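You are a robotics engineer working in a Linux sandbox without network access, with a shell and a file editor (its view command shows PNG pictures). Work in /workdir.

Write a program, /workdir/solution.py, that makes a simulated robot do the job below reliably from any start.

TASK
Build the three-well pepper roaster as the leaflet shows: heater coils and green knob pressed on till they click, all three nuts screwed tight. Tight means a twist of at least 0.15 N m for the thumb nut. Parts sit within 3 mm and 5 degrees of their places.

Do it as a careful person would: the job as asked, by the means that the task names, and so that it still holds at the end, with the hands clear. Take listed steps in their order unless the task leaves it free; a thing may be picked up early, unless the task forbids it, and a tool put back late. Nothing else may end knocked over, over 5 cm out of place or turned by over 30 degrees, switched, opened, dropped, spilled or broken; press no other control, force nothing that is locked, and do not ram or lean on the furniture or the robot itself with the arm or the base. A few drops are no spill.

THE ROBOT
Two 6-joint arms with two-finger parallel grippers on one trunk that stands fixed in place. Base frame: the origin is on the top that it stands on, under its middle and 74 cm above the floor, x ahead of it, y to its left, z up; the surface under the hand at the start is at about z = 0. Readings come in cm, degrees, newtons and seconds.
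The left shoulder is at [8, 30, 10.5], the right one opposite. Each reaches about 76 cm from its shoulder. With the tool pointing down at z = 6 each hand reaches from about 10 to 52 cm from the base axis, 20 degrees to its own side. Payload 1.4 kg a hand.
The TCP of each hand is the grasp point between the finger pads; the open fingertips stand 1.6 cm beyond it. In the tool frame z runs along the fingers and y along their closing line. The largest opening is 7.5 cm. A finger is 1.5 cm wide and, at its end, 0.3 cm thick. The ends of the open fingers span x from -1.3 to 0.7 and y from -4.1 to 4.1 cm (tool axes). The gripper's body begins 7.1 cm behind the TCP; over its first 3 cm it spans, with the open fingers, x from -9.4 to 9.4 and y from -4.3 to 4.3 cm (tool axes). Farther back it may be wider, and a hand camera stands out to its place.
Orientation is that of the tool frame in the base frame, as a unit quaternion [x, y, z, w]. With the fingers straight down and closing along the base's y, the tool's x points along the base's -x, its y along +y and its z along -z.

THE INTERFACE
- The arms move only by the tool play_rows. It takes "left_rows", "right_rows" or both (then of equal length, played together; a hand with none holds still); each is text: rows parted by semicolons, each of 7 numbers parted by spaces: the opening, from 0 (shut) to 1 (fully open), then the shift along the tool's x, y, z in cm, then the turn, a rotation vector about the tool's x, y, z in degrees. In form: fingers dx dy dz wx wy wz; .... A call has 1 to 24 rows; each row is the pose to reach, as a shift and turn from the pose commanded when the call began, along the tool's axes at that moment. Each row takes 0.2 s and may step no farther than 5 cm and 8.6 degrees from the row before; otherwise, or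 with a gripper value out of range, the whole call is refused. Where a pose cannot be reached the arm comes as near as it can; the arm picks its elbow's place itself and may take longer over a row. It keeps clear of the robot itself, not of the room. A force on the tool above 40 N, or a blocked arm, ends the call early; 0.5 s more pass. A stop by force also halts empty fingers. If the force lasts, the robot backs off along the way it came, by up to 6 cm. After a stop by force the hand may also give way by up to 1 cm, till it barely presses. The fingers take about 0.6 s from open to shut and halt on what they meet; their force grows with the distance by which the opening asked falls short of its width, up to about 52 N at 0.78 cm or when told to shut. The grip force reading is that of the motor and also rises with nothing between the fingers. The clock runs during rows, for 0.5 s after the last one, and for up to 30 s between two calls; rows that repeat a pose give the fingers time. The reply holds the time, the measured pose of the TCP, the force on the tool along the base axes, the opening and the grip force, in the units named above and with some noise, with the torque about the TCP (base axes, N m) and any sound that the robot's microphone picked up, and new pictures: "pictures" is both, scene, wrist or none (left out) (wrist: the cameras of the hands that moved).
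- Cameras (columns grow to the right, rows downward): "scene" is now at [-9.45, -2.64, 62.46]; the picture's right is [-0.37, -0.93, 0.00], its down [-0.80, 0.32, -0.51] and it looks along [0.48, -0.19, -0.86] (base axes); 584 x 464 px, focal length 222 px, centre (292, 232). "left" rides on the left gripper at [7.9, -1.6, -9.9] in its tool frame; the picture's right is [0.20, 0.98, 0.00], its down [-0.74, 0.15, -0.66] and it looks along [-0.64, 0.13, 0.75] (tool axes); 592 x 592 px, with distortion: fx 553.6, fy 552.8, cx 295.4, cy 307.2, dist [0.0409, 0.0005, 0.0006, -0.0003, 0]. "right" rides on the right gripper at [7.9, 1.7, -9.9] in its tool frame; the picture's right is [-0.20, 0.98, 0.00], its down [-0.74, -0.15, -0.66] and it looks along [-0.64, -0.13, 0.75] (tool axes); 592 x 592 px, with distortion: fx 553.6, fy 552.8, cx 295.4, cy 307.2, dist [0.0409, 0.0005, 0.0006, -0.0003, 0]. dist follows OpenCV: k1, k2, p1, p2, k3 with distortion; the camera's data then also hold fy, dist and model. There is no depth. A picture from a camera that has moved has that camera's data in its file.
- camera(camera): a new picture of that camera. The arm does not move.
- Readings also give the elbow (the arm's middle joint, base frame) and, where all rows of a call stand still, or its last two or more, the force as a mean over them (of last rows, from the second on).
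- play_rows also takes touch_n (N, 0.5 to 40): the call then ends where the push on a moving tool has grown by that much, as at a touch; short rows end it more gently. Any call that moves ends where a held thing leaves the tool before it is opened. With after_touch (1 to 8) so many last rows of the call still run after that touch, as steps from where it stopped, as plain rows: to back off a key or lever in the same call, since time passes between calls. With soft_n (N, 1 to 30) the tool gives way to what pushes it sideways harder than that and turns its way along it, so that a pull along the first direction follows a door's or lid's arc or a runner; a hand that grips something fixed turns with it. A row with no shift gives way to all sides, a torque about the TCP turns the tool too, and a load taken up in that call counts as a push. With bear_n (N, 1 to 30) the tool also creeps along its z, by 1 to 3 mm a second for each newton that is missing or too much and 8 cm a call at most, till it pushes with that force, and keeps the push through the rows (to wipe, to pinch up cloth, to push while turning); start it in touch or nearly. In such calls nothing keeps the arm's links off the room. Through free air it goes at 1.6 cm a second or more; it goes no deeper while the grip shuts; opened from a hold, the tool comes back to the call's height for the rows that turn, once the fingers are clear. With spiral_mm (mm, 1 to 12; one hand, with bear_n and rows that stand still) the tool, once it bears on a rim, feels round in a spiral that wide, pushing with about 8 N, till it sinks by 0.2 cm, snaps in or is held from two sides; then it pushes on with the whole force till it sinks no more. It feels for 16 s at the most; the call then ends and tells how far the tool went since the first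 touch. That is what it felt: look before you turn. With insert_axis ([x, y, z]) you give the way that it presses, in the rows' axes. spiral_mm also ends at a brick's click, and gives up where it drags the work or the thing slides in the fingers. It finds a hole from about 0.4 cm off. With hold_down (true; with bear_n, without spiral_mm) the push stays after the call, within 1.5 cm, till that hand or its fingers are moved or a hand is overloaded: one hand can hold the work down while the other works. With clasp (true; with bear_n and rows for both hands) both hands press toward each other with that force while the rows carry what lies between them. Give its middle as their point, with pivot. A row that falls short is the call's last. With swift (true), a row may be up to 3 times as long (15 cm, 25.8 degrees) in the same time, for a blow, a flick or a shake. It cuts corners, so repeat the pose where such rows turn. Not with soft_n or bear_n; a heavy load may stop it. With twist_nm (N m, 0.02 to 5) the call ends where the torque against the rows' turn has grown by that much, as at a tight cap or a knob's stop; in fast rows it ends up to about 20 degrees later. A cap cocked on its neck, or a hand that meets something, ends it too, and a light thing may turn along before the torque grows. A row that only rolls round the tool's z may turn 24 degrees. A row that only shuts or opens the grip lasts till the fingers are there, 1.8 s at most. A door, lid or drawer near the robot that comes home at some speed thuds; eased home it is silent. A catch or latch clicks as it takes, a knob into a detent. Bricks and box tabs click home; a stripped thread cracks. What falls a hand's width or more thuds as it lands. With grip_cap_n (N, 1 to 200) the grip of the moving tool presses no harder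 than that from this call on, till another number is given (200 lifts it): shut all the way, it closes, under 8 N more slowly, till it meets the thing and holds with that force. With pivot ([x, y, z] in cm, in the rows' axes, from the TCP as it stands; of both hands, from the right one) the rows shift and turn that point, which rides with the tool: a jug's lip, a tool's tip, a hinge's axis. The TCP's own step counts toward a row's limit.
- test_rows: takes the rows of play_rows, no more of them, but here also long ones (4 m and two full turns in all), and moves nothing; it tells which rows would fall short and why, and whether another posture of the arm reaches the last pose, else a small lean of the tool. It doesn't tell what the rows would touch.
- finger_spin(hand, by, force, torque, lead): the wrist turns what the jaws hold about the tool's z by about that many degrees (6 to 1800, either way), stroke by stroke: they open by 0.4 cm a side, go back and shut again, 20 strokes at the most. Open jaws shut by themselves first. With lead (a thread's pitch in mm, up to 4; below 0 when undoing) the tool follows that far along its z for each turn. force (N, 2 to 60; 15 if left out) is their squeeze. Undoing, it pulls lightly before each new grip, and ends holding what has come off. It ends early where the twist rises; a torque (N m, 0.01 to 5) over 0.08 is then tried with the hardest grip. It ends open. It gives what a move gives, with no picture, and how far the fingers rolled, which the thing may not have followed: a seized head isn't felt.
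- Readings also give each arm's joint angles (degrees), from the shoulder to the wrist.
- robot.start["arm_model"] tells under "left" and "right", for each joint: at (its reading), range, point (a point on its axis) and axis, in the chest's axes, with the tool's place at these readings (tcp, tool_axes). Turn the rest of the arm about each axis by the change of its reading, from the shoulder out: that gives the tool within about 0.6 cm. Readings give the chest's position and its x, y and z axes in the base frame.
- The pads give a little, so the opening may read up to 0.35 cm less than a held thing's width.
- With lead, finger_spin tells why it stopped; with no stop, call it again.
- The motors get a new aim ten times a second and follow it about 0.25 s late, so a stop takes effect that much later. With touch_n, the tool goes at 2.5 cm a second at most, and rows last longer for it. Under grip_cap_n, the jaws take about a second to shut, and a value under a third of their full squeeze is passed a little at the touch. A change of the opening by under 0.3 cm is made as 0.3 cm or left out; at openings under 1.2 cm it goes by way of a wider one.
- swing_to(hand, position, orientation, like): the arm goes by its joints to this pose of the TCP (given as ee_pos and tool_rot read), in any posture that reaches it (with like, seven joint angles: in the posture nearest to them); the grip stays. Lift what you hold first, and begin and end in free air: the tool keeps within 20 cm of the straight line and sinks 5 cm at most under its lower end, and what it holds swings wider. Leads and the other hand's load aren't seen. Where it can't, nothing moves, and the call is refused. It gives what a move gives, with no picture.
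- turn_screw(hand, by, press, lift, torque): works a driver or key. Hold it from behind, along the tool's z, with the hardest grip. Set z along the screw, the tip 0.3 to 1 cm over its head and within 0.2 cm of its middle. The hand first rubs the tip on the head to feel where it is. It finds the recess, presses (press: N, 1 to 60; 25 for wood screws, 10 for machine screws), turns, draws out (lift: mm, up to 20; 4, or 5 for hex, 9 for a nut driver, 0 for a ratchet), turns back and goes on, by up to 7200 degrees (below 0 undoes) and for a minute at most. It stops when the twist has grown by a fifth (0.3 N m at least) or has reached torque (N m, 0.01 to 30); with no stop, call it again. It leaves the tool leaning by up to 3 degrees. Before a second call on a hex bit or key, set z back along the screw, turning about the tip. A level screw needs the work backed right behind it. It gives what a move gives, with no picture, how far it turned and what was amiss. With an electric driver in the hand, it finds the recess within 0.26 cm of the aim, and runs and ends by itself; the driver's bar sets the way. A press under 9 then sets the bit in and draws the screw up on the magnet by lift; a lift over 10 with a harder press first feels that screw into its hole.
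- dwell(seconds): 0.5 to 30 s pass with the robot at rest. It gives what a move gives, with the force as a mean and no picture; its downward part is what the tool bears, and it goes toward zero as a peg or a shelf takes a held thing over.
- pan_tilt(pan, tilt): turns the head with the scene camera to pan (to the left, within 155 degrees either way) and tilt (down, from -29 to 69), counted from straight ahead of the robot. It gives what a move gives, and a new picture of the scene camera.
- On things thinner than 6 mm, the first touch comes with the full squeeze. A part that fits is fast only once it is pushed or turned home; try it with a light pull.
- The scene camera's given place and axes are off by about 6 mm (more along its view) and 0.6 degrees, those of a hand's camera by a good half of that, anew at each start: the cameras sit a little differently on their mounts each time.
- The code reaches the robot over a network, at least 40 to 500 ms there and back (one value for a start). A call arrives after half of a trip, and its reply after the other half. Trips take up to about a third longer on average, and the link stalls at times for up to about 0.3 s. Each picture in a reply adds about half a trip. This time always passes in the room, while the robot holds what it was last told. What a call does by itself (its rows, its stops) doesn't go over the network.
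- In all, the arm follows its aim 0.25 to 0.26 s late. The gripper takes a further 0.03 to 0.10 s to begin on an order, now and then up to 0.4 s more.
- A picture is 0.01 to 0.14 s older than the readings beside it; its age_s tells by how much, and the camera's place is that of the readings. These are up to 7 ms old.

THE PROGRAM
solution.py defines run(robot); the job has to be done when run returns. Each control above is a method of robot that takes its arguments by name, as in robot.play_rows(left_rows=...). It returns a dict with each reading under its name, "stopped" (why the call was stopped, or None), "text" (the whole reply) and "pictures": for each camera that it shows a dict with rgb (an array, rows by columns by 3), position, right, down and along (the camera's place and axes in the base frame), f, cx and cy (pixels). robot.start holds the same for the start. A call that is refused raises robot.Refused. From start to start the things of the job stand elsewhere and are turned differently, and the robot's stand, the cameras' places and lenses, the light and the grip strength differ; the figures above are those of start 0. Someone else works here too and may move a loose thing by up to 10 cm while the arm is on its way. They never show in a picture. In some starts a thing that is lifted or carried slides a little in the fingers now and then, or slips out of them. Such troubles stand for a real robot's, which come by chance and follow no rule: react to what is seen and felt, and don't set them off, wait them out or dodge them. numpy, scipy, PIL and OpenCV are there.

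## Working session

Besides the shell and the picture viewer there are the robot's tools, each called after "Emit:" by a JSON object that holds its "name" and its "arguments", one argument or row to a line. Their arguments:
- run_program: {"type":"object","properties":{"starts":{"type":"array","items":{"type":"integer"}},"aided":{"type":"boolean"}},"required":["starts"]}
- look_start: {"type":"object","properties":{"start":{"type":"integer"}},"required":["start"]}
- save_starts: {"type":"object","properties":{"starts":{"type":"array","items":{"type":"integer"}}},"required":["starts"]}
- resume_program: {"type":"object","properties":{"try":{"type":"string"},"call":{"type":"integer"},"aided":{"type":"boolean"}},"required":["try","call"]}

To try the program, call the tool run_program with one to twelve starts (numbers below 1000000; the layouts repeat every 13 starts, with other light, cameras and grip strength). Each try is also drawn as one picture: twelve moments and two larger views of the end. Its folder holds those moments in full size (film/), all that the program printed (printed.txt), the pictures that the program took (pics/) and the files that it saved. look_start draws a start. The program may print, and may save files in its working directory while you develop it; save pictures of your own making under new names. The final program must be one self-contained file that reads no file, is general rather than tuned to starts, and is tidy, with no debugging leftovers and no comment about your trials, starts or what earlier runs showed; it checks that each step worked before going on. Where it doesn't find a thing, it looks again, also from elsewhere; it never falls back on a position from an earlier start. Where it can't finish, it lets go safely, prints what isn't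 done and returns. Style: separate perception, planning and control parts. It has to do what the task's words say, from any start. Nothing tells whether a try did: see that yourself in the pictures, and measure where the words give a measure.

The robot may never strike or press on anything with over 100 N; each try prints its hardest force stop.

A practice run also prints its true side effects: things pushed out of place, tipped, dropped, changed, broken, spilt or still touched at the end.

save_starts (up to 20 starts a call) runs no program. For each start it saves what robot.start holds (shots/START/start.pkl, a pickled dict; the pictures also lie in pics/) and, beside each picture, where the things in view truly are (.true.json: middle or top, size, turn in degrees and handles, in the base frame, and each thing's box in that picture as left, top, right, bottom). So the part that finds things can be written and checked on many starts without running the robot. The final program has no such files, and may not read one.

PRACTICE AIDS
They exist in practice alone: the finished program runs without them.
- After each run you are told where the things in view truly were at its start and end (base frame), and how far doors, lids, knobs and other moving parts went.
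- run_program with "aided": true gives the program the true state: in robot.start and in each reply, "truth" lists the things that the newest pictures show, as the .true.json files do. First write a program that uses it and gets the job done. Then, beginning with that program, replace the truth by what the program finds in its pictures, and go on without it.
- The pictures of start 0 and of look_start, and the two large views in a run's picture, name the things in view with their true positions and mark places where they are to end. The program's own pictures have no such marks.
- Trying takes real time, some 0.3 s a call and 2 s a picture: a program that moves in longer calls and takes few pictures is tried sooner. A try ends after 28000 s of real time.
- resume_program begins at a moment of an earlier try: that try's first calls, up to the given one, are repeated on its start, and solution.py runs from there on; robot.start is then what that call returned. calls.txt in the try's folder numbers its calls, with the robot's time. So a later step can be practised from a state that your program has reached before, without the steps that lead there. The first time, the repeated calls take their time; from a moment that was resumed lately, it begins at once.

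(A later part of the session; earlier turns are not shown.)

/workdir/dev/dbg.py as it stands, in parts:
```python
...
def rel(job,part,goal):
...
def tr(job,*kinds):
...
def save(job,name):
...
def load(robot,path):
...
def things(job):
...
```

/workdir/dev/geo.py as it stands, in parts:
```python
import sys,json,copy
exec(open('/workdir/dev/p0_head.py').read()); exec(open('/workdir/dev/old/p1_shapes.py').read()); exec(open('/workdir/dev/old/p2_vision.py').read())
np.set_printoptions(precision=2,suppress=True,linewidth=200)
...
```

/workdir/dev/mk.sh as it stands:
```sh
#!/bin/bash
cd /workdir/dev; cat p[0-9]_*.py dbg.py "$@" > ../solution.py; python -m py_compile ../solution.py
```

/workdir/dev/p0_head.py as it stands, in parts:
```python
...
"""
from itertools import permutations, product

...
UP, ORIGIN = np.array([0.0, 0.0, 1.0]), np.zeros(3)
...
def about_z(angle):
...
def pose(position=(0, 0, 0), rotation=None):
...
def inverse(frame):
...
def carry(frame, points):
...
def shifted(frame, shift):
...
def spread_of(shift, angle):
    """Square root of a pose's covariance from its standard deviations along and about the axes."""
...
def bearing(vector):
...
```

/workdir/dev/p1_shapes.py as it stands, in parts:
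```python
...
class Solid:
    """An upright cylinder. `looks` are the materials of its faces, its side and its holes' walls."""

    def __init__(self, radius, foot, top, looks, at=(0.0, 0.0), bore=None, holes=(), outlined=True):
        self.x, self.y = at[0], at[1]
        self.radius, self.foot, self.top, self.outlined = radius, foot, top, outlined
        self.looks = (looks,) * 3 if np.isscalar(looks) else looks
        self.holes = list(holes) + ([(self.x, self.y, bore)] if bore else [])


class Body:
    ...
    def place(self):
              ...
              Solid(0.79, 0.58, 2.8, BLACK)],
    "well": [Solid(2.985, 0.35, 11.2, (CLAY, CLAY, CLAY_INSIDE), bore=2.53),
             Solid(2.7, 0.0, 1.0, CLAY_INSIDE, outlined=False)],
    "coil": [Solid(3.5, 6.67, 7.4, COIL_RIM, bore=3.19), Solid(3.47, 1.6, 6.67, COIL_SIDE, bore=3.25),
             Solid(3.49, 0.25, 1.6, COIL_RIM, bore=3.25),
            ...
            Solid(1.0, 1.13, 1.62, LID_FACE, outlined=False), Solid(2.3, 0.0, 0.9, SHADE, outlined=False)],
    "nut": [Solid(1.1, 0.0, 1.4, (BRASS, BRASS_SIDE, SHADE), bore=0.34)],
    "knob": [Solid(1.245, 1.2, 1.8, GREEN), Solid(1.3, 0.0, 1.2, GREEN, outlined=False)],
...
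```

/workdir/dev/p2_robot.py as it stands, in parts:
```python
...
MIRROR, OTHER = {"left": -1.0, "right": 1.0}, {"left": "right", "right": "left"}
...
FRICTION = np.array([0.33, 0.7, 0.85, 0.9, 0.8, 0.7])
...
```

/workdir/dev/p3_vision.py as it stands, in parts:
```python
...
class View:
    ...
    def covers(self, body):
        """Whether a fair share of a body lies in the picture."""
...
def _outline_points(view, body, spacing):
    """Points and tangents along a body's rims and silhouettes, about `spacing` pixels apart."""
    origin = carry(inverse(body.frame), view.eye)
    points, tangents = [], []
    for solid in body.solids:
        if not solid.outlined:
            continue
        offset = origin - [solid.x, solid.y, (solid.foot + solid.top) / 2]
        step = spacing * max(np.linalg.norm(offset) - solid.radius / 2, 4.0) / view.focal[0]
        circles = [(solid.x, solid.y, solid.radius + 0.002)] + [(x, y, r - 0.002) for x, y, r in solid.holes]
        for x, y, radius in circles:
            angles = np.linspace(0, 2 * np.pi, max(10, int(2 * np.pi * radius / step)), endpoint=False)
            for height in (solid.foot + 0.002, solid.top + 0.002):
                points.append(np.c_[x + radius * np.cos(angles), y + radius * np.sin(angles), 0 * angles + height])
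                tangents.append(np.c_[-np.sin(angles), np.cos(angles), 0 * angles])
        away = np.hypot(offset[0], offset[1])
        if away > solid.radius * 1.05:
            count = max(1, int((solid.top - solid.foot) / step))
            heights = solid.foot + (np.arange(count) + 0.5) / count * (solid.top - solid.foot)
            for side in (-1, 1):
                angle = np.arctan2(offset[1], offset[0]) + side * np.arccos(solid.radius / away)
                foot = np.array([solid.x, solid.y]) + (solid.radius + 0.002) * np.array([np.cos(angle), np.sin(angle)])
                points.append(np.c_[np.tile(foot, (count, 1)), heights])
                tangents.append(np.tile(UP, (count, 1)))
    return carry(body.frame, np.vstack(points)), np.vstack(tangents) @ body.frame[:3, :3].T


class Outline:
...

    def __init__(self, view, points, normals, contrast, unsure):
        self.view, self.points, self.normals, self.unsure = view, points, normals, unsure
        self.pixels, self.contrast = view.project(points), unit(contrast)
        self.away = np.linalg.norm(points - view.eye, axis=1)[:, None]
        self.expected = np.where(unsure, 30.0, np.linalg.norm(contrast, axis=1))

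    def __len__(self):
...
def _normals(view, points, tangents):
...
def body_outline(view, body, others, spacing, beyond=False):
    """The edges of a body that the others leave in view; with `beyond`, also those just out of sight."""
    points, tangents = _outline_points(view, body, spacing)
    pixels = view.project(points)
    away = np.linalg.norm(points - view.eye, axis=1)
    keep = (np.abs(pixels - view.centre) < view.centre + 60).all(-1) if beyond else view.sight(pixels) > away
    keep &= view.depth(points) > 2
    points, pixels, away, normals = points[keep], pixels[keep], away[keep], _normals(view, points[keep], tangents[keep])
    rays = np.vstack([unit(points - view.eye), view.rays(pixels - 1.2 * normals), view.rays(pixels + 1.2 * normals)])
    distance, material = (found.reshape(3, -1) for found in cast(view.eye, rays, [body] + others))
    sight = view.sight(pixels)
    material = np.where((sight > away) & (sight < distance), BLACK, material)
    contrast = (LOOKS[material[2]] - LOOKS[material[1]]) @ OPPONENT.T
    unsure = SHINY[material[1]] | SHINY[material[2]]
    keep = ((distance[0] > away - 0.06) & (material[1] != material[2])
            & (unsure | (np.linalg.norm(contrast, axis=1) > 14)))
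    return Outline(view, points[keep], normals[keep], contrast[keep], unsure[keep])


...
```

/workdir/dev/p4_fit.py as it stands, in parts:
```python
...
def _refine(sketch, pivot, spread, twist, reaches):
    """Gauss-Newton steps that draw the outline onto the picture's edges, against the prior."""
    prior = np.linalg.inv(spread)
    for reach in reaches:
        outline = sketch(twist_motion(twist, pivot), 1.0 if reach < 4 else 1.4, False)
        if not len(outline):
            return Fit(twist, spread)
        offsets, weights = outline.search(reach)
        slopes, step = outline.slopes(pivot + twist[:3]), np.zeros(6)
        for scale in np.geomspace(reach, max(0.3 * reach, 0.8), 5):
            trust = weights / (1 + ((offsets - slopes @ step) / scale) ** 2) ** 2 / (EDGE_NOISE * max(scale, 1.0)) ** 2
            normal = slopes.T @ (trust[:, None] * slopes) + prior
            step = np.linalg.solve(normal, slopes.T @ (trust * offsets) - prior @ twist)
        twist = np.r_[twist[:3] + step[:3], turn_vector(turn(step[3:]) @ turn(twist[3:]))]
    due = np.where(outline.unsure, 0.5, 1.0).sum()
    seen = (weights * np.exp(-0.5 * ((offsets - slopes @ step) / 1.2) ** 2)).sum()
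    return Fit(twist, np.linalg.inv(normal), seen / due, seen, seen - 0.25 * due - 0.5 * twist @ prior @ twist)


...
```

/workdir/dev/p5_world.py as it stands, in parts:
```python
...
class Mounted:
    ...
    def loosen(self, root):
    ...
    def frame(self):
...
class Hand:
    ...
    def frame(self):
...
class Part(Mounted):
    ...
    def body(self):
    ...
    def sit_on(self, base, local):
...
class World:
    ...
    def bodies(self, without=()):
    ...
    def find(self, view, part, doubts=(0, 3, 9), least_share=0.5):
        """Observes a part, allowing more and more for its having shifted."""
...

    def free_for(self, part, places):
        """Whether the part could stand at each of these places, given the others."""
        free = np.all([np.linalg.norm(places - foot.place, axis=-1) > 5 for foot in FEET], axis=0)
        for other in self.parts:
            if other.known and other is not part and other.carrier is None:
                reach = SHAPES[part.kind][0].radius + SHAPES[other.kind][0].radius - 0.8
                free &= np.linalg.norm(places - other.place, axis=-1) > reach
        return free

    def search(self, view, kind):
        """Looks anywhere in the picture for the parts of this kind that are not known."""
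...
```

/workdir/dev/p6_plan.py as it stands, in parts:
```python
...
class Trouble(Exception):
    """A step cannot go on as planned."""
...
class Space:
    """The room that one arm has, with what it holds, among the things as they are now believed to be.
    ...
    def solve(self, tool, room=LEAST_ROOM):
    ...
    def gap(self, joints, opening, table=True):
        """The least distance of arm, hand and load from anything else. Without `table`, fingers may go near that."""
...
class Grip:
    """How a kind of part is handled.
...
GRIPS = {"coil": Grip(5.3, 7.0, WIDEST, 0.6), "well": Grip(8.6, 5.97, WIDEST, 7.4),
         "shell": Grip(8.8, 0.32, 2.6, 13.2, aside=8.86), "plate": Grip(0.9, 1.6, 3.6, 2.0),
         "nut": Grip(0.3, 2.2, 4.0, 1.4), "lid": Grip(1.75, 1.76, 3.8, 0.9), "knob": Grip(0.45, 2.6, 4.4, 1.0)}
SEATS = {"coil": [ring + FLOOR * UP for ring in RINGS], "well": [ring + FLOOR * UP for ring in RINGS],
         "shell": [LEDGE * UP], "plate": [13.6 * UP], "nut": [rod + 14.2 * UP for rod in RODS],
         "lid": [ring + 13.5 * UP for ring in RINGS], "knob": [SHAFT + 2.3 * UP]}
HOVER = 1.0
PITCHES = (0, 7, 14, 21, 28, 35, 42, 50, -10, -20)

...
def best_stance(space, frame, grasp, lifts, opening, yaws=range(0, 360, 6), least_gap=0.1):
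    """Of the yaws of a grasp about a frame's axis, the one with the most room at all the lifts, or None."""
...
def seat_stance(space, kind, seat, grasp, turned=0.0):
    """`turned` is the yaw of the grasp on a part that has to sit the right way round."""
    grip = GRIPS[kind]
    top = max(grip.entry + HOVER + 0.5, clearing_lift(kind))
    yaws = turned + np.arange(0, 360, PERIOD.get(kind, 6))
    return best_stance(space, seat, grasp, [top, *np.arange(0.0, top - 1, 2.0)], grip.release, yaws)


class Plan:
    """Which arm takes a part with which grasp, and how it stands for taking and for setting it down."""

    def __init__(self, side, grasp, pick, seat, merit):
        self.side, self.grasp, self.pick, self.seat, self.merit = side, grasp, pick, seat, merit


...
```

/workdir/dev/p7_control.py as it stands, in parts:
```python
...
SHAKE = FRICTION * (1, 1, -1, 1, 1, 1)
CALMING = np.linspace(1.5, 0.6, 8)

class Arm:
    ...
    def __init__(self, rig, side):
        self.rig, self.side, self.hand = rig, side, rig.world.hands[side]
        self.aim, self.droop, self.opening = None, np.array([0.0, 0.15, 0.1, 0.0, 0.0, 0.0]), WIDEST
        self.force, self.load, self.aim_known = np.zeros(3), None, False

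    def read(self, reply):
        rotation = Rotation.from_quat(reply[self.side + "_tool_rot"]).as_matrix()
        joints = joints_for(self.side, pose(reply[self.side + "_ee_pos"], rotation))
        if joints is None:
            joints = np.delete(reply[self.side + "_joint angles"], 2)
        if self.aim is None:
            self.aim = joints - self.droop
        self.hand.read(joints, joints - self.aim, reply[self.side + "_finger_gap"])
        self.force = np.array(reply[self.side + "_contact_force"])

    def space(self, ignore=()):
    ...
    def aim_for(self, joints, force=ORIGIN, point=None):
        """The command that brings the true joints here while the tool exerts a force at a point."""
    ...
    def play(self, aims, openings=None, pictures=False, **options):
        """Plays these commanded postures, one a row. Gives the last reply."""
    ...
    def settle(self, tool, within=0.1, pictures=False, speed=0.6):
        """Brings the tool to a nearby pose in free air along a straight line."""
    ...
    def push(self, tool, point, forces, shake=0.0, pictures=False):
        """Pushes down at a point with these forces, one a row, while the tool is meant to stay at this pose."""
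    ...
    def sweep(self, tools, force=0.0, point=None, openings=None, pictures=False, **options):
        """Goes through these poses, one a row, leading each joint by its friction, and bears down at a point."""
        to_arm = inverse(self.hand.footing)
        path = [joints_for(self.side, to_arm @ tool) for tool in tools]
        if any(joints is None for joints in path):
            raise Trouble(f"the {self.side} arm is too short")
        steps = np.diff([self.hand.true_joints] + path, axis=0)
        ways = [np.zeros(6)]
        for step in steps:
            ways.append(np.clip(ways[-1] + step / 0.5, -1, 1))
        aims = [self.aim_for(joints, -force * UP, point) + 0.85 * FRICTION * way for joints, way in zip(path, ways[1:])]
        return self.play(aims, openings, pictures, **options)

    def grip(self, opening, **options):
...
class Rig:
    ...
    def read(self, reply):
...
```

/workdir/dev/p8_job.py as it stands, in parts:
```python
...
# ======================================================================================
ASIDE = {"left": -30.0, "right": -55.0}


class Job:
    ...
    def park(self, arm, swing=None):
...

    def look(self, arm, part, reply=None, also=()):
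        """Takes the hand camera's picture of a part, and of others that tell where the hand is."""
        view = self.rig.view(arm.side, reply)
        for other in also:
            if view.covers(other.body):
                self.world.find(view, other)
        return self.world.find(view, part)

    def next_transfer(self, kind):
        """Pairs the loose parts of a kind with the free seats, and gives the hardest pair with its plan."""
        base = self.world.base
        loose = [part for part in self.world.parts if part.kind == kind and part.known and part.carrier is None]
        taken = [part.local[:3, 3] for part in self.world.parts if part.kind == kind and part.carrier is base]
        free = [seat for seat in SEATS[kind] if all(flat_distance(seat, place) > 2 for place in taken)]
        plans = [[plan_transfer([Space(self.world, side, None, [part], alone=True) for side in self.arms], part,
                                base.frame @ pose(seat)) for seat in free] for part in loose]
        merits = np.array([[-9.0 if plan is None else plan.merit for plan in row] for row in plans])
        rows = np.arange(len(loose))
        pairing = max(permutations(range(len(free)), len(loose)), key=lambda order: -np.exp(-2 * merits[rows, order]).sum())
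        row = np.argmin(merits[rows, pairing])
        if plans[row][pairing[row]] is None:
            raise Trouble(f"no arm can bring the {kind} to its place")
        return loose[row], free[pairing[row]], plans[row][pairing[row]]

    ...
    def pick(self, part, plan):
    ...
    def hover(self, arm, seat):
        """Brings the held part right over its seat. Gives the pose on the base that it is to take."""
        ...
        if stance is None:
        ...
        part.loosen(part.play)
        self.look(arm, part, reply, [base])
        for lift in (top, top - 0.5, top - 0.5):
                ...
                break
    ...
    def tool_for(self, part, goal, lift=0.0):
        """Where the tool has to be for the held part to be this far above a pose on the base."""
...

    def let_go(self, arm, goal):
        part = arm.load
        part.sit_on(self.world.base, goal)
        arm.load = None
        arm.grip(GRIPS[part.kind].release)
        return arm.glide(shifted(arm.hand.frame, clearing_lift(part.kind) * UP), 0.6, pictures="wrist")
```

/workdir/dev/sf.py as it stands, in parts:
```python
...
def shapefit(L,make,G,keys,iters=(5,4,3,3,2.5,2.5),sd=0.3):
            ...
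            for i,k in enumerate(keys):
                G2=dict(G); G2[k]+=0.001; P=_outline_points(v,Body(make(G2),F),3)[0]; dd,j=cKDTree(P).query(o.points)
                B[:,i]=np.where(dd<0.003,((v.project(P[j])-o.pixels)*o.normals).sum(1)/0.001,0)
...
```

Emit:
{"name": "resume_program", "arguments": {
  "try": "016_start1",
  "call": 211,
  "aided": true
}}

```text
start 1: the program ran to its end; ended at 817 s after 33 calls; force stops 0; side effects: none; picture: runs/017_start1/film.png
truly, at the start (base frame, cm): roaster base middle [28.4, -15.0, 7.8], turned -90.0 degrees; clay well middle [42.5, 1.4, 5.6], turned -103.0 degrees; clay well middle [43.6, 11.3, 5.6], turned -101.0 degrees; clay well middle [38.6, 20.8, 5.6], turned -77.0 degrees; roaster shell middle [38.5, -40.3, 5.6], turned -109.0 degrees; roaster top plate middle [18.6, -54.0, 1.4], turned -68.0 degrees; well lid middle [14.7, 1.0, 1.6], turned -125.0 degrees; well lid middle [19.0, 11.0, 1.6], turned -99.0 degrees; well lid middle [10.8, 11.4, 1.6], turned -91.0 degrees; heater coil middle [28.4, 2.2, 3.7], turned -82.0 degrees; heater coil middle [31.4, 12.1, 3.7], turned -91.0 degrees; heater coil middle [29.2, 23.5, 3.7], turned -90.0 degrees; thumb nut middle [12.8, -16.1, 0.7], turned -78.0 degrees; thumb nut middle [13.9, -28.8, 0.7], turned -118.0 degrees; thumb nut middle [22.3, -33.5, 0.7], turned -109.0 degrees; green knob middle [13.5, -8.2, 0.9], turned -83.0 degrees
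truly, at the end (base frame, cm): roaster base middle [28.4, -15.0, 7.8], turned -90.0 degrees; clay well middle [35.1, -15.0, 8.8], turned -126.0 degrees; clay well middle [28.3, -19.0, 8.8], turned -110.0 degrees; clay well middle [28.3, -11.0, 8.8], turned -121.0 degrees; roaster shell middle [30.5, -15.0, 8.0], turned -68.0 degrees; roaster top plate middle [30.5, -15.0, 15.0], turned 150.0 degrees; well lid middle [14.7, 1.0, 1.6], turned -125.0 degrees; well lid middle [19.0, 11.0, 1.6], turned -99.0 degrees; well lid middle [10.8, 11.4, 1.6], turned -91.0 degrees; heater coil middle [28.2, -19.0, 6.9], turned -89.0 degrees; heater coil middle [35.1, -15.0, 6.9], turned -138.0 degrees; thumb nut middle [12.8, -16.1, 0.7], turned -78.0 degrees; thumb nut middle [13.9, -28.8, 0.7], turned -118.0 degrees; thumb nut middle [34.0, -21.1, 15.2], turned -96.0 degrees; green knob middle [13.5, -8.2, 0.9], turned -83.0 degrees; leaflet middle [59.0, -2.4, 13.3], turned -90.0 degrees
36.0 -17.811830641897476
-4.0 80.0 43
push h 0.83 [ 0.07 -0.06] F [-1.4  0.  -0.3] M [-0.01, -0.01, 0.0] lag [ 0.04 -0.18 -0.57 -0.82  0.41 -0.18] gap 2.13 [(15.1, -55.0, 0)]
turn h 0.48 [ 0.08 -0.15] F [-3.4 -3.  -3.2] M [0.06, 0.0, 0.07] lag [-0.16 -0.17  0.72 -1.61 -0.22 -1.99] gap 2.13 [(14.7, -94.0, 0)]
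back h 0.76 [ 0.02 -0.07] F [-4.2  0.1 -2. ] M [-0.06, -0.06, -0.03] lag [ 0.16 -0.35  0.7  -1.03  0.98  1.58] gap 3.22 [(14.6, -95.0, 0)]
turn h 0.72 [ 0.03 -0.13] F [-2.9 -3.8 -0.4] M [0.27, -0.14, 0.04] lag [-0.39 -0.32  0.19 -1.19 -0.54 -2.21] gap 2.16 [(14.6, -179.0, 0)]
back h 0.89 [-0.05 -0.03] F [-5.3 -0.7 -3.9] M [-0.06, -0.03, -0.05] lag [ 0.33 -0.05  0.61 -0.82  1.12  1.7 ] gap 3.25 [(14.6, 180.0, 0)]
turn h 0.87 [ 0.04 -0.15] F [-4.2 -2.7  0.8] M [0.18, -0.04, 0.06] lag [-0.38 -0.43  0.32 -1.33 -0.51 -2.44] gap 2.16 [(14.6, 96.0, 0)]
back h 1.11 [-0.04 -0.05] F [-3.6 -1.4 -3.4] M [-0.05, -0.07, -0.06] lag [ 0.21 -0.23  0.68 -0.95  1.07  1.9 ] gap 3.17 [(14.6, 95.0, 0)]
turn h 1.08 [ 0.09 -0.13] F [-3.7 -2.7  0.2] M [0.33, -0.14, 0.07] lag [-0.3  -0.27  0.17 -1.29 -0.39 -2.26] gap 2.16 [(14.5, 12.0, 0)]
back h 1.36 [ 0.   -0.05] F [-3.8  0.8 -2.4] M [-0.03, -0.07, -0.03] lag [ 0.31 -0.19  0.55 -0.92  1.31  1.9 ] gap 3.17 [(14.5, 11.0, 0)]
turn h 1.37 [ 0.09 -0.14] F [-4.4 -2.8  0.1] M [0.24, -0.14, 0.03] lag [-0.37 -0.12 -0.09 -1.06 -0.45 -2.2 ] gap 2.11 [(14.5, -67.0, 0)]
back h 1.57 [-0.05 -0.04] F [-4.5 -0.3 -3.2] M [-0.03, -0.09, -0.01] lag [ 0.29 -0.3   0.82 -1.04  1.18  1.74] gap 3.2 [(14.5, -68.0, 0)]
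turn h 1.62 [-0.1  -0.41] F [-2.6 -3.1 -2.1] M [0.04, -0.02, 0.06] lag [-0.54 -0.7   0.59 -1.16 -0.25 -2.51] gap 0.0 [(14.5, -68.0, 0)]
back h 1.81 [-0.06 -0.15] F [-4.5  0.2 -3.5] M [-0.02, -0.05, -0.03] lag [ 0.22 -0.43  0.99 -1.08  1.26  1.62] gap 3.2 [(14.5, -70.0, 0)]
turn h 1.58 [-0.31 -0.19] F [-3.  -2.4 -2.7] M [0.05, -0.01, 0.06] lag [-0.29 -0.6   0.97 -1.16 -0.57 -2.44] gap 0.0 [(14.5, -71.0, 0)]
back h 1.80 [-0.04 -0.02] F [-5.5  0.1 -3. ] M [-0.05, -0.07, -0.04] lag [ 0.3  -0.25  0.73 -1.01  1.19  1.86] gap 3.2 [(14.5, -83.0, 0)]
turn h 1.59 [-0.3  -0.19] F [-5.1 -2.5 -3.3] M [0.05, -0.01, 0.04] lag [-0.33 -0.44  0.71 -0.97 -0.63 -2.47] gap 0.0 [(14.5, -83.0, 0)]
back h 1.83 [-0.05 -0.03] F [-4.4 -0.6 -3.7] M [-0.03, -0.03, -0.08] lag [ 0.34 -0.41  0.87 -1.11  1.15  1.84] gap 3.2 [(14.5, -96.0, 0)]
CHECKPOINT x call 244 t 817.2
```

```bash
cd /workdir/dev; python - <<'E'
s=open('p7_control.py').read()
s=s.replace('''        aims = [self.aim_for(joints, -force * UP, point) + 0.85 * FRICTION * way for joints, way in zip(path, ways[1:])]
''','''        leads = 0.85 * FRICTION * ways[1:] + SLUGGISH * np.vstack([steps[1:], np.zeros(6)])
        aims = [self.aim_for(joints, -force * UP, point) + lead for joints, lead in zip(path, leads)]
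''').replace("CALMING = ","SLUGGISH = np.array([0.0, 0.0, 0.0, 0.4, 0.4, 0.4])\nCALMING = ")
open('p7_control.py','w').write(s)
E
cat > x2.py <<'E'
VERB=False
def run(robot):
    job=load(robot,'016_start1/ck_nuton.pkl'); W=job.world; rig=job.rig; arm=job.arms['right']; part=arm.load; goal=job.goal; seat=goal[:3,3]
    job.park(job.arms['left'])
    y0=bearing(goal[:3,0]); hold=inverse(part.relative)
    def tool(yaw,h): return W.base.frame@pose(seat+h*UP,about_z(yaw))@hold
    sp=Space(W,'right',None,[part]); ok=[y for y in np.arange(y0-120,y0+120,2) if (q:=sp.solve(tool(y,0),4)) is not None and sp.solve(tool(y,0.6),4) is not None and sp.gap(q,3.2,False)>0.1]
    lo,hi=ok[0],ok[-1]; print(lo,hi,len(ok))
    def state(r,t):
        rig.robot.truth=r['truth']; n=[x for x in things(job) if x['name']=='thumb nut' and x['centre'][2]>5]
        print(t,rel(job,part,goal)[:3],'F',arm.force,'M',r['right_moment'],'lag',arm.hand.lag[3:],'gap',arm.hand.gap,r['right_grasp_force'],[(x['foot_top_z'][0],x['yaw']) for x in n])
    arm.settle(tool(y0,0.6),9,speed=0.2); print(arm.droop)
    r=arm.push(tool(y0,0.4),part.place,[1,2,3,3,3,3,3],0.8,pictures='wrist'); state(r,'push')
    y=y0; h=0.45; tight=0
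    def arc(a,b): n=1+int(abs(a-b)/7); return a+(b-a)*np.r_[0.4,np.arange(1,n),n-0.4,n,n]/n
    for k in range(17):
        r=arm.sweep([tool(a,h) for a in arc(y,lo)],1.5,part.place,pictures='wrist',grip_cap_n=15); state(r,'turn%d'%k)
        h=max(h-(y-lo)/3600,0)
        if abs(r['right_moment'][2])>0.15:
            tight+=1
            if tight>1: break
        r=arm.sweep([tool(lo,h)]*3+[tool(a,h) for a in arc(lo,hi)],0,None,3.2); y=hi; print('  back',rel(job,part,goal)[:3],r['right_moment'])
        arm.grip(0,grip_cap_n=15)
        if k==9: job.st=(y,h,lo,hi); save(job,'x')
E
./mk.sh x2.py
```

```text
(no output)
```

Emit:
{"name": "resume_program", "arguments": {
  "try": "016_start1",
  "call": 211,
  "aided": true
}}

```text
start 1: the program ran to its end; ended at 1021 s after 87 calls; force stops 0; side effects: pr nut is still touched; picture: runs/018_start1/film.png
truly, at the start (base frame, cm): roaster base middle [28.4, -15.0, 7.8], turned -90.0 degrees; clay well middle [42.5, 1.4, 5.6], turned -103.0 degrees; clay well middle [43.6, 11.3, 5.6], turned -101.0 degrees; clay well middle [38.6, 20.8, 5.6], turned -77.0 degrees; roaster shell middle [38.5, -40.3, 5.6], turned -109.0 degrees; roaster top plate middle [18.6, -54.0, 1.4], turned -68.0 degrees; well lid middle [14.7, 1.0, 1.6], turned -125.0 degrees; well lid middle [19.0, 11.0, 1.6], turned -99.0 degrees; well lid middle [10.8, 11.4, 1.6], turned -91.0 degrees; heater coil middle [28.4, 2.2, 3.7], turned -82.0 degrees; heater coil middle [31.4, 12.1, 3.7], turned -91.0 degrees; heater coil middle [29.2, 23.5, 3.7], turned -90.0 degrees; thumb nut middle [12.8, -16.1, 0.7], turned -78.0 degrees; thumb nut middle [13.9, -28.8, 0.7], turned -118.0 degrees; thumb nut middle [22.3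, -33.5, 0.7], turned -109.0 degrees; green knob middle [13.5, -8.2, 0.9], turned -83.0 degrees
truly, at the end (base frame, cm): roaster base middle [28.4, -15.0, 7.8], turned -90.0 degrees; clay well middle [35.1, -15.0, 8.8], turned -126.0 degrees; clay well middle [28.3, -19.0, 8.8], turned -110.0 degrees; clay well middle [28.3, -11.0, 8.8], turned -121.0 degrees; roaster shell middle [30.5, -14.9, 8.0], turned -68.0 degrees; roaster top plate middle [30.5, -15.0, 15.0], turned 150.0 degrees; well lid middle [14.7, 1.0, 1.6], turned -125.0 degrees; well lid middle [19.0, 11.0, 1.6], turned -99.0 degrees; well lid middle [10.8, 11.4, 1.6], turned -91.0 degrees; heater coil middle [28.2, -19.0, 6.9], turned -89.0 degrees; heater coil middle [28.2, -11.0, 6.9], turned -151.0 degrees; heater coil middle [35.1, -15.0, 6.9], turned -138.0 degrees; thumb nut middle [12.8, -16.1, 0.7], turned -78.0 degrees; thumb nut middle [13.9, -28.8, 0.7], turned -118.0 degrees; thumb nut middle [34.0, -21.1, 14.7], turned -62.0 degrees; green knob middle [13.5, -8.2, 0.9], turned -83.0 degrees
[-0.86 -0.03 -1.01] gap 2.21 10.5 [(14.5, -111.0)]
  back [-0.15 -0.09  0.5 ] [-0.06, -0.05, -0.06]
turn3 [-0.02 -0.22  0.43] F [-4.  -3.1 -0.6] M [0.07, -0.02, 0.09] lag [-0.75 -0.04 -1.13] gap 2.24 11.5 [(14.4, 81.0)]
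  back [-0.07 -0.09  0.54] [-0.08, -0.06, -0.11]
turn4 [ 0.03 -0.28  0.48] F [-2.8 -2.1 -0.6] M [-0.05, 0.07, 0.1] lag [-1.08  0.16 -1.32] gap 2.18 16.2 [(14.4, -82.0)]
  back [-0.14 -0.12  0.42] [-0.06, -0.08, -0.13]
turn5 [-0.01 -0.24  0.39] F [-2.3 -2.  -0.2] M [0.04, 0.03, 0.07] lag [-0.89  0.06 -1.03] gap 2.21 13.4 [(14.3, 108.0)]
  back [-0.1  -0.09  0.32] [-0.06, -0.07, -0.08]
turn6 [-0.07 -0.15  0.26] F [-1.6 -2.4  0.3] M [0.09, 0.0, 0.08] lag [-0.83 -0.2  -1.01] gap 2.21 11.6 [(14.3, -53.0)]
  back [-0.1  -0.1   0.34] [-0.03, 0.0, -0.06]
turn7 [ 0.01 -0.23  0.27] F [-3.5 -2.6  0.4] M [0.03, 0.09, 0.08] lag [-1.27  0.1  -0.71] gap 2.21 12.2 [(14.3, 139.0)]
  back [-0.13 -0.09  0.29] [-0.06, -0.04, -0.07]
turn8 [ 0.   -0.27  0.25] F [-3.4 -3.2 -0.2] M [0.02, 0.04, 0.08] lag [-1.15  0.16 -1.03] gap 2.21 15.4 [(14.2, -27.0)]
  back [-0.09 -0.06  0.17] [-0.04, -0.04, -0.04]
turn9 [ 0.01 -0.24  0.09] F [-3.7 -3.  -0.3] M [0.06, 0.02, 0.07] lag [-0.91  0.38 -0.91] gap 2.21 11.5 [(14.2, 162.0)]
  back [-0.09 -0.11  0.19] [-0.06, -0.09, -0.07]
CHECKPOINT x call 263 t 910.2
turn10 [-0.   -0.22  0.08] F [-1.8 -3.1  0. ] M [0.04, 0.04, 0.05] lag [-1.48  0.19 -0.89] gap 2.24 10.2 [(14.1, -5.0)]
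  back [-0.12 -0.07  0.09] [-0.07, -0.02, -0.05]
turn11 [-0.01 -0.25  0.04] F [-2.5 -1.8  0.2] M [0.0, 0.12, 0.13] lag [-1.49  0.08 -1.06] gap 2.18 16.2 [(14.1, -171.0)]
  back [-0.13 -0.09  0.14] [-0.07, -0.06, -0.06]
turn12 [-0.01 -0.24  0.05] F [-3.2 -2.4  1.2] M [0.02, 0.07, 0.06] lag [-1.29  0.07 -1.12] gap 2.21 13.1 [(14.0, 21.0)]
  back [-0.15 -0.1   0.11] [-0.05, -0.07, -0.03]
turn13 [ 0.02 -0.26  0.01] F [-3.9 -2.3  0.5] M [0.06, -0.02, 0.12] lag [-1.5   0.32 -1.53] gap 2.21 17.2 [(14.0, -61.0)]
  back [-0.09 -0.09  0.04] [-0.02, -0.04, -0.02]
turn14 [-0.02 -0.22 -0.23] F [-1.5 -1.4 -0.4] M [0.06, -0.02, 0.14] lag [-1.51  0.11 -1.58] gap 2.24 12.7 [(14.0, -61.0)]
  back [-0.11 -0.1  -0.02] [-0.07, -0.07, -0.07]
turn15 [-0.04 -0.18 -0.25] F [-2.6 -2.4 -0.6] M [0.08, 0.01, 0.11] lag [-1.54 -0.04 -1.22] gap 2.24 11.4 [(14.0, -62.0)]
  back [-0.15 -0.15 -0.06] [-0.04, -0.05, -0.08]
turn16 [-0.05 -0.2  -0.27] F [-3.9 -3.5  0.1] M [0.08, -0.03, 0.14] lag [-1.51  0.04 -1.43] gap 2.24 11.4 [(14.0, -62.0)]
  back [-0.15 -0.1  -0.04] [-0.1, -0.07, -0.05]
```

```bash
cd /workdir/dev; cat > x2.py <<'E'
VERB=False
def run(robot):
    job=load(robot,'018_start1/ck_x.pkl'); W=job.world; rig=job.rig; arm=job.arms['right']; part=arm.load; goal=job.goal; seat=goal[:3,3]
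    y,h,lo,hi=job.st; hold=inverse(part.relative)
    def tool(yaw,h): return W.base.frame@pose(seat+h*UP,about_z(yaw))@hold
    def state(r,t):
        rig.robot.truth=r['truth']; n=[x for x in things(job) if x['name']=='thumb nut' and x['centre'][2]>5 or x['name']=='roaster base']
        print(t,rel(job,part,goal)[[0,1,2,5]],'F',arm.force,'M',r['right_moment'],'lag',arm.hand.lag[3:],'gap',arm.hand.gap,r['right_grasp_force'],[(x['centre'],x['yaw']) for x in n])
    def arc(a,b): n=1+int(abs(a-b)/8); return a+(b-a)*np.r_[0.4,np.arange(1,n),n-0.4,n]/n
    arm.grip(0,grip_cap_n=200)
    for k in range(10,13):
        r=arm.sweep([tool(a,h) for a in arc(y,lo)],1.5,part.place,pictures='wrist'); state(r,'turn%d'%k)
        h=max(h-(y-lo)/3600,-0.1)
        r=arm.sweep([tool(lo,h)]*2+[tool(a,h) for a in arc(lo,hi)],0,None,3.2); y=hi
        arm.grip(0)
    job.st=(y,h,lo,hi); save(job,'y')
    for e in [hi-50]+list(np.arange(hi-60,lo,-10)):
        r=arm.sweep([tool(a,h) for a in arc(y,e)],1.5,part.place,pictures='wrist'); state(r,'fine%d'%e); y=e
E
./mk.sh x2.py
```

```text
(no output)
```

Emit:
{"name": "resume_program", "arguments": {
  "try": "018_start1",
  "call": 263,
  "aided": true
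}}

```text
start 1: the program ran to its end; ended at 968 s after 25 calls; force stops 0; side effects: pr nut is still touched; picture: runs/019_start1/film.png
truly, at the start (base frame, cm): roaster base middle [28.4, -15.0, 7.8], turned -90.0 degrees; clay well middle [42.5, 1.4, 5.6], turned -103.0 degrees; clay well middle [43.6, 11.3, 5.6], turned -101.0 degrees; clay well middle [38.6, 20.8, 5.6], turned -77.0 degrees; roaster shell middle [38.5, -40.3, 5.6], turned -109.0 degrees; roaster top plate middle [18.6, -54.0, 1.4], turned -68.0 degrees; well lid middle [14.7, 1.0, 1.6], turned -125.0 degrees; well lid middle [19.0, 11.0, 1.6], turned -99.0 degrees; well lid middle [10.8, 11.4, 1.6], turned -91.0 degrees; heater coil middle [28.4, 2.2, 3.7], turned -82.0 degrees; heater coil middle [31.4, 12.1, 3.7], turned -91.0 degrees; heater coil middle [29.2, 23.5, 3.7], turned -90.0 degrees; thumb nut middle [12.8, -16.1, 0.7], turned -78.0 degrees; thumb nut middle [13.9, -28.8, 0.7], turned -118.0 degrees; thumb nut middle [22.3, -33.5, 0.7], turned -109.0 degrees; green knob middle [13.5, -8.2, 0.9], turned -83.0 degrees
truly, at the end (base frame, cm): roaster base middle [28.4, -15.0, 7.8], turned -90.0 degrees; clay well middle [35.1, -15.0, 8.8], turned -126.0 degrees; clay well middle [28.3, -19.0, 8.8], turned -110.0 degrees; clay well middle [28.3, -11.0, 8.8], turned -121.0 degrees; roaster shell middle [30.5, -15.0, 8.0], turned -68.0 degrees; roaster top plate middle [30.5, -15.0, 15.0], turned 150.0 degrees; well lid middle [14.7, 1.0, 1.6], turned -125.0 degrees; well lid middle [19.0, 11.0, 1.6], turned -99.0 degrees; well lid middle [10.8, 11.4, 1.6], turned -91.0 degrees; heater coil middle [28.2, -19.0, 6.9], turned -89.0 degrees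; heater coil middle [35.1, -15.0, 6.9], turned -138.0 degrees; thumb nut middle [12.8, -16.1, 0.7], turned -78.0 degrees; thumb nut middle [13.9, -28.8, 0.7], turned -118.0 degrees; thumb nut middle [34.0, -21.1, 14.7], turned -81.0 degrees; green knob middle [13.5, -8.2, 0.9], turned -83.0 degrees; leaflet middle [59.0, -2.4, 13.3], turned -90.0 degrees
7.8], -90.0), ([34.0, -21.1, 14.8], -6.0)]
turn11 [  0.01  -0.24  -0.01 -83.13] F [-3.1 -3.7 -0.1] M [0.07, -0.22, 0.06] lag [-1.4   0.07 -1.66] gap 2.13 58.3 [([28.4, -15.0, 7.8], -90.0), ([34.0, -21.1, 14.8], -172.0)]
turn12 [ -0.    -0.2   -0.03 -82.96] F [-2.2 -2.3 -0.1] M [-0.06, 0.37, 0.12] lag [-1.45 -0.01 -1.82] gap 2.16 58.2 [([28.4, -15.0, 7.8], -90.0), ([34.0, -21.1, 14.7], 20.0)]
CHECKPOINT y call 276 t 950.0
fine70 [ 0.03 -0.06  0.04 34.8 ] F [4.2 0.2 7.1] M [0.04, 0.28, 0.11] lag [ 0.56 -0.57 -1.61] gap 2.16 57.3 [([28.4, -15.0, 7.8], -90.0), ([34.0, -21.1, 14.7], -28.0)]
fine60 [ 0.02 -0.01  0.06 24.4 ] F [3.2 0.9 5.9] M [0.03, -0.05, 0.1] lag [ 0.76 -0.47 -1.13] gap 2.16 57.8 [([28.4, -15.0, 7.8], -90.0), ([34.0, -21.1, 14.7], -38.0)]
fine50 [ 0.04 -0.01  0.03 14.54] F [3.9 0.1 6.3] M [0.16, 0.25, 0.11] lag [ 0.34 -0.55 -1.28] gap 2.13 58.2 [([28.4, -15.0, 7.8], -90.0), ([34.0, -21.1, 14.7], -48.0)]
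fine40 [ 0.06 -0.02  0.03  5.18] F [ 1.7 -0.7  4. ] M [0.09, 0.17, 0.2] lag [ 0.09 -0.68 -1.89] gap 2.13 58.1 [([28.4, -15.0, 7.8], -90.0), ([34.0, -21.1, 14.7], -56.0)]
fine30 [ 0.11 -0.05  0.05 -3.84] F [-0.1 -0.9  0.3] M [0.08, 0.1, 0.3] lag [-0.57 -0.64 -2.78] gap 2.13 57.6 [([28.4, -15.0, 7.8], -90.0), ([34.0, -21.1, 14.7], -62.0)]
fine20 [  0.19  -0.06   0.04 -13.08] F [-1.5 -2.  -0.3] M [0.0, -0.03, 0.47] lag [-1.59 -0.63 -3.5 ] gap 2.13 57.8 [([28.4, -15.0, 7.8], -90.0), ([34.0, -21.1, 14.7], -70.0)]
fine10 [  0.25  -0.1    0.03 -22.41] F [-2.9 -2.6 -1.2] M [0.11, -0.03, 0.56] lag [-1.79 -0.63 -4.21] gap 2.13 58.3 [([28.4, -15.0, 7.8], -90.0), ([34.0, -21.1, 14.7], -75.0)]
fine0 [  0.17  -0.12   0.01 -32.92] F [-3.7 -3.9 -1.6] M [0.22, -0.06, 0.45] lag [-1.61 -0.32 -3.65] gap 2.16 58.3 [([28.4, -15.0, 7.8], -90.0), ([34.0, -21.1, 14.7], -79.0)]
fine-10 [  0.22  -0.27  -0.01 -44.56] F [-4.5 -2.6 -0.9] M [0.13, -0.06, 0.24] lag [-1.76 -0.04 -2.37] gap 2.16 57.9 [([28.4, -15.0, 7.8], -90.0), ([34.0, -21.1, 14.7], -79.0)]
fine-20 [  0.27  -0.34  -0.01 -53.06] F [-2.9 -3.6  0.4] M [0.14, -0.08, 0.53] lag [-1.89  0.25 -3.73] gap 2.13 58.0 [([28.4, -15.0, 7.8], -90.0), ([34.0, -21.1, 14.7], -79.0)]
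fine-30 [  0.18  -0.34  -0.01 -62.83] F [-2.8 -2.7  0.3] M [0.11, -0.1, 0.5] lag [-2.09  0.23 -3.96] gap 2.16 57.8 [([28.4, -15.0, 7.8], -90.0), ([34.0, -21.1, 14.7], -80.0)]
fine-40 [  0.1   -0.33  -0.03 -74.06] F [-3.3 -3.2 -0.5] M [0.06, -0.02, 0.22] lag [-1.66  0.47 -2.84] gap 2.16 57.8 [([28.4, -15.0, 7.8], -90.0), ([34.0, -21.1, 14.7], -81.0)]
```

```bash
cd /workdir/dev
python - <<'E'
s=open('p6_plan.py').read()
s=s.replace('"nut": Grip(0.3, 2.2, 4.0, 1.4)','"nut": Grip(0.35, 2.25, 4.0, 1.6, pitch=21)').replace('rod + 14.2 * UP','rod + 14.0 * UP')
s=s.replace('''class Plan:''','''def turning_range(space, seat, grasp, yaw):
    """The least and the greatest yaw to which the hand can turn a nut from this one."""
    def fits(angle):
        tool = seat @ pose(rotation=about_z(angle)) @ grasp
        postures = [space.solve(shifted(tool, lift * UP), 5.0) for lift in (NUT_GRIP_LIFT, 1.0)]
        return (all(joints is not None for joints in postures) and abs(postures[0][4] - 90) < 40
                and space.gap(postures[0], GRIPS["nut"].opening, table=False) > 0.15)
    return [yaw + step * len(list(takewhile(fits, yaw + step * np.arange(1, 60)))) for step in (-2.5, 2.5)]


class Plan:''')
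s=s.replace("HOVER = 1.0\n","HOVER, NUT_GRIP_LIFT, THREAD_PITCH = 1.0, 0.25, 0.1\n")
s=s.replace('''    return best_stance(space, seat, grasp, [top, *np.arange(0.0, top - 1, 2.0)], grip.release, yaws)
''','''    bottom = NUT_GRIP_LIFT if kind == "nut" else 0.0
    stance = best_stance(space, seat, grasp, [top, *np.arange(bottom, top - 1, 2.0)], grip.release, yaws)
    if stance and kind == "nut":
        stance.merit -= 60 / (np.ptp(turning_range(space, seat, grasp, stance.yaw)) + 10) - 0.4
    return stance
''')
open('p6_plan.py','w').write(s)
s=open('p0_head.py').read()
s=s.replace('permutations, product','permutations, product, takewhile')
open('p0_head.py','w').write(s)

s=open('p1_shapes.py').read()
s=s.replace('''    """An upright cylinder. `looks` are the materials of its faces, its side and its holes' walls."""

    def __init__(self, radius, foot, top, looks, at=(0.0, 0.0), bore=None, holes=(), outlined=True):
        self.x, self.y = at[0], at[1]
''','''    """An upright cylinder. `looks` are the materials of its faces, its side and its holes' walls.

    `rough` is how far flutes, threads or chamfers take its edges from the plain shape.
    """

    def __init__(self, radius, foot, top, looks, at=(0.0, 0.0), bore=None, holes=(), outlined=True, rough=0.02):
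        self.x, self.y, self.rough = at[0], at[1], rough
''')
s=s.replace("Solid(1.1, 0.0, 1.4, (BRASS, BRASS_SIDE, SHADE), bore=0.34)","Solid(1.1, 0.04, 1.38, (BRASS, BRASS_SIDE, SHADE), bore=0.37, rough=0.055)")
s=s.replace("(CLAY, CLAY, CLAY_INSIDE), bore=2.53)","(CLAY, CLAY, CLAY_INSIDE), bore=2.53, rough=0.035)").replace("Solid(2.985, 0.35, 11.2,","Solid(2.985, 0.35, 11.17,")
s=s.replace("COIL_SIDE, bore=3.25)","COIL_SIDE, bore=3.25, rough=0.05)")
open('p1_shapes.py','w').write(s)

s=open('p3_vision.py').read()
s=s.replace('''    """Points and tangents along a body's rims and silhouettes, about `spacing` pixels apart."""''','''    """Points, tangents and roughness along a body's rims and silhouettes, about `spacing` pixels apart."""''')
s=s.replace("    points, tangents = [], []\n","    points, tangents, roughness = [], [], []\n")
s=s.replace('''                tangents.append(np.tile(UP, (count, 1)))
    return carry(body.frame, np.vstack(points)), np.vstack(tangents) @ body.frame[:3, :3].T
''','''                tangents.append(np.tile(UP, (count, 1)))
        roughness += [solid.rough] * (sum(map(len, points)) - len(roughness))
    return carry(body.frame, np.vstack(points)), np.vstack(tangents) @ body.frame[:3, :3].T, np.array(roughness)
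''')
s=s.replace("def __init__(self, view, points, normals, contrast, unsure):","def __init__(self, view, points, normals, contrast, unsure, roughness=0.0):")
s=s.replace('''axis=1)[:, None]
        self.expected''','''axis=1)[:, None]
        self.slack = np.hypot(1.0, roughness * view.focal[0] / self.away[:, 0])
        self.expected''')
s=s.replace("points, tangents = _outline_points(view, body, spacing)","points, tangents, roughness = _outline_points(view, body, spacing)")
s=s.replace("    points, pixels, away, normals = points[keep], pixels[keep], away[keep], _normals(view, points[keep], tangents[keep])\n","    points, tangents, roughness, pixels, away = (found[keep] for found in (points, tangents, roughness, pixels, away))\n    normals = _normals(view, points, tangents)\n")
s=s.replace("contrast[keep], unsure[keep])","contrast[keep], unsure[keep], roughness[keep])")
open('p3_vision.py','w').write(s)
s=open('p4_fit.py').read()
s=s.replace('''        offsets, weights = outline.search(reach)
        slopes, step = outline.slopes(pivot + twist[:3]), np.zeros(6)
''','''        offsets, weights = outline.search(reach + outline.slack.mean() - 1)
        offsets, slopes = offsets / outline.slack, outline.slopes(pivot + twist[:3]) / outline.slack[:, None]
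        step = np.zeros(6)
''')
open('p4_fit.py','w').write(s)

s=open('p7_control.py').read()
s=s.replace("self.force, self.load, self.aim_known = np.zeros(3), None, False","self.force, self.twist, self.load, self.aim_known = np.zeros(3), 0.0, None, False")
s=s.replace('''        self.force = np.array(reply[self.side + "_contact_force"])''','''        self.force, self.twist = np.array(reply[self.side + "_contact_force"]), reply[self.side + "_moment"][2]''')
s=s.replace("        return self.play(aims, openings, pictures, **options)","        return self.play(aims, openings, pictures, **options)")
open('p7_control.py','w').write(s)

s=open('p8_job.py').read()
a=s.index("    def look("); b=s.index("    def next_transfer")
s=s[:a]+'''    def look(self, arm, part, reply=None, at_base=False):
        """Takes the hand camera's picture of a part; at the base, all that is built tells where the hand is."""
        view, base = self.rig.view(arm.side, reply), self.world.base
        built = [other for other in self.world.parts if at_base and base in (other, other.carrier) and other is not part]
        self.world.find_all(view, built)
        return self.world.find(view, part)

'''+s[b:]
s=s.replace("reply, [base])","reply, at_base=True)")
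s=s.replace('''    def let_go(''','''    def height(self, part, goal):
        return part.place[2] - (self.world.base.frame @ goal)[2, 3]

    def press(self, arm, goal):
        """Pushes the held part home, harder and harder till it clicks."""
        part, tool, before = arm.load, self.tool_for(arm.load, goal), 0.0
        for force in (8, 15, 22, 28, 33, 38, 43, 48):
            heard = arm.push(tool, part.place, np.r_[np.linspace(before, force, 4)[1:], force], 0.5).get("heard")
            print('press',force,heard,arm.force,self.height(part,goal))
            before = force
            if heard:
                break
        arm.push(tool, part.place, np.linspace(before, 0, 5))
        if not heard:
            raise Trouble(f"the {part.kind} did not click")

    def screw(self, arm, goal):
        """Turns a nut that sits on its rod, stroke by stroke, till it is tight."""
        nut, base, grip = arm.load, self.world.base, GRIPS["nut"]
        grasp, yaw = inverse(nut.relative), bearing(goal[:3, 0])
        low, high = turning_range(Space(self.world, arm.side, None, [nut]), base.frame @ pose(goal[:3, 3]), grasp, yaw)
        height, free_twists = self.height(nut, goal), []
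        print('range',low,yaw,high)

        def stroke(start, end, force, opening, **options):
            count = 1 + int(abs(end - start) / 7.5)
            shares = np.r_[0.0, 0.4, np.arange(1, count), count - 0.4, count] / count
            middle = goal[:3, 3] + max(height, NUT_GRIP_LIFT) * UP
            tools = [base.frame @ pose(middle, about_z(start + share * (end - start))) @ grasp for share in shares]
            return arm.sweep(tools, force, carry(base.frame, middle), opening, **options)

        stroke(yaw, low, 2.5, 0.0, grip_cap_n=RUNNING_GRIP)
        nut.sit_on(base, shifted(goal, 0.63 * UP))
        nut.loosen(spread_of((0, 0, 0.15), 0))
        arm.load, height = None, 0.63
        for count in range(40):
            arm.grip(grip.opening)
            reply = stroke(low, high, 0.0, grip.opening, pictures="wrist" if count % 3 == 0 else False)
            if count % 3 == 0:
                self.look(arm, nut, reply, at_base=True)
                height = self.height(nut, goal)
                tr(self,'nut')
            arm.grip(0.0, grip_cap_n=FULL_GRIP)
            if arm.hand.gap < grip.width - 0.5:
                raise Trouble("the fingers missed the nut")
            yaw = high - 20
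            stroke(high, yaw, 1.5, 0.0)
            free_twists.append(arm.twist)
            free = np.median(free_twists)
            twists = [arm.twist - free]
            while 0.09 < max(twists[-3:]) < TIGHT and yaw - 7 > low:
                stroke(yaw, yaw - 7, 1.5, 0.0)
                yaw -= 7
                twists.append(arm.twist - free)
            print(count,'h %.2f free %.2f'%(height,free),np.array(twists),self.height(nut,goal))
            if max(twists) >= TIGHT and height < 0.2:
                return
            stroke(yaw, low, 1.5, 0.0, grip_cap_n=RUNNING_GRIP)
            drop = min((high - low) / 360 * THREAD_PITCH, max(height, 0.0))
            nut.local, height = shifted(nut.local, -drop * UP), height - drop
            nut.loosen(spread_of((0, 0, 0.03), 0))
        raise Trouble("the nut did not get tight")

    def let_go(''')
s=s.replace('''    def let_go(self, arm, goal):
        part = arm.load
        part.sit_on(self.world.base, goal)
        arm.load = None
        arm.grip(GRIPS[part.kind].release)
''','''    def let_go(self, arm, part, goal):
        part.sit_on(self.world.base, goal)
        arm.load = None
        arm.grip(GRIPS[part.kind].release, grip_cap_n=FULL_GRIP)
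''')
s=s.replace('ASIDE = {"left": -30.0, "right": -55.0}\n','ASIDE = {"left": -30.0, "right": -55.0}\nFULL_GRIP, RUNNING_GRIP, TIGHT = 200, 20, 0.25\n')
open('p8_job.py','w').write(s)

s=open('p5_world.py').read()
s=s.replace('''    def free_for(self''','''    def find_all(self, view, parts):
        """Observes those of the parts that show in a view, beginning with the one that shows most."""
        parts = [part for part in parts if part.known and view.covers(part.body)]
        edges = {part: len(body_outline(view, part.body, self.bodies(without=[part]), 8.0)) for part in parts}
        for part in sorted(parts, key=edges.get, reverse=True):
            if edges[part] >= 8:
                self.find(view, part, (0, 3) if edges[part] >= 40 else (0,))

    def free_for(self''')
open('p5_world.py','w').write(s)
E
sed -i 's/P=_outline_points(v,Body(make(G2),F),3)\[0\]/P=_outline_points(v,Body(make(G2),F),3)[0]/' sf.py
cat > x2.py <<'E'
VERB=False
def put(job,part,seat,plan):
    W=job.world; arm=job.arms[plan.side]; print(part.kind,plan.side,'pitch %.0f'%np.degrees(np.arcsin(plan.grasp[0,2])),plan.pick.yaw,plan.seat.yaw)
    job.park(job.arms[OTHER[plan.side]])
    job.pick(part,plan); print('gap',arm.hand.gap)
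    goal=job.hover(arm,seat); print('rel',rel(job,part,goal)); tr(job,part.kind)
    arm.settle(job.tool_for(part,goal,0.8 if part.kind=='nut' else 0),9,speed=0.25); print('rel',rel(job,part,goal),arm.force)
    if part.kind=='nut': job.screw(arm,goal)
    if part.kind=='knob': job.press(arm,goal)
    r=job.let_go(arm,part,goal); job.look(arm,part,r,True);  print('rel',rel(job,part,goal)); tr(job,part.kind,'base')
def run(robot):
    job=load(robot,'015_start1/ck_plate.pkl'); W=job.world; rig=job.rig
    for k in ('nut','lid','knob'):
        put(job,*job.next_transfer(k)); save(job,k)
E
./mk.sh x2.py
```

```text
(no output)
```

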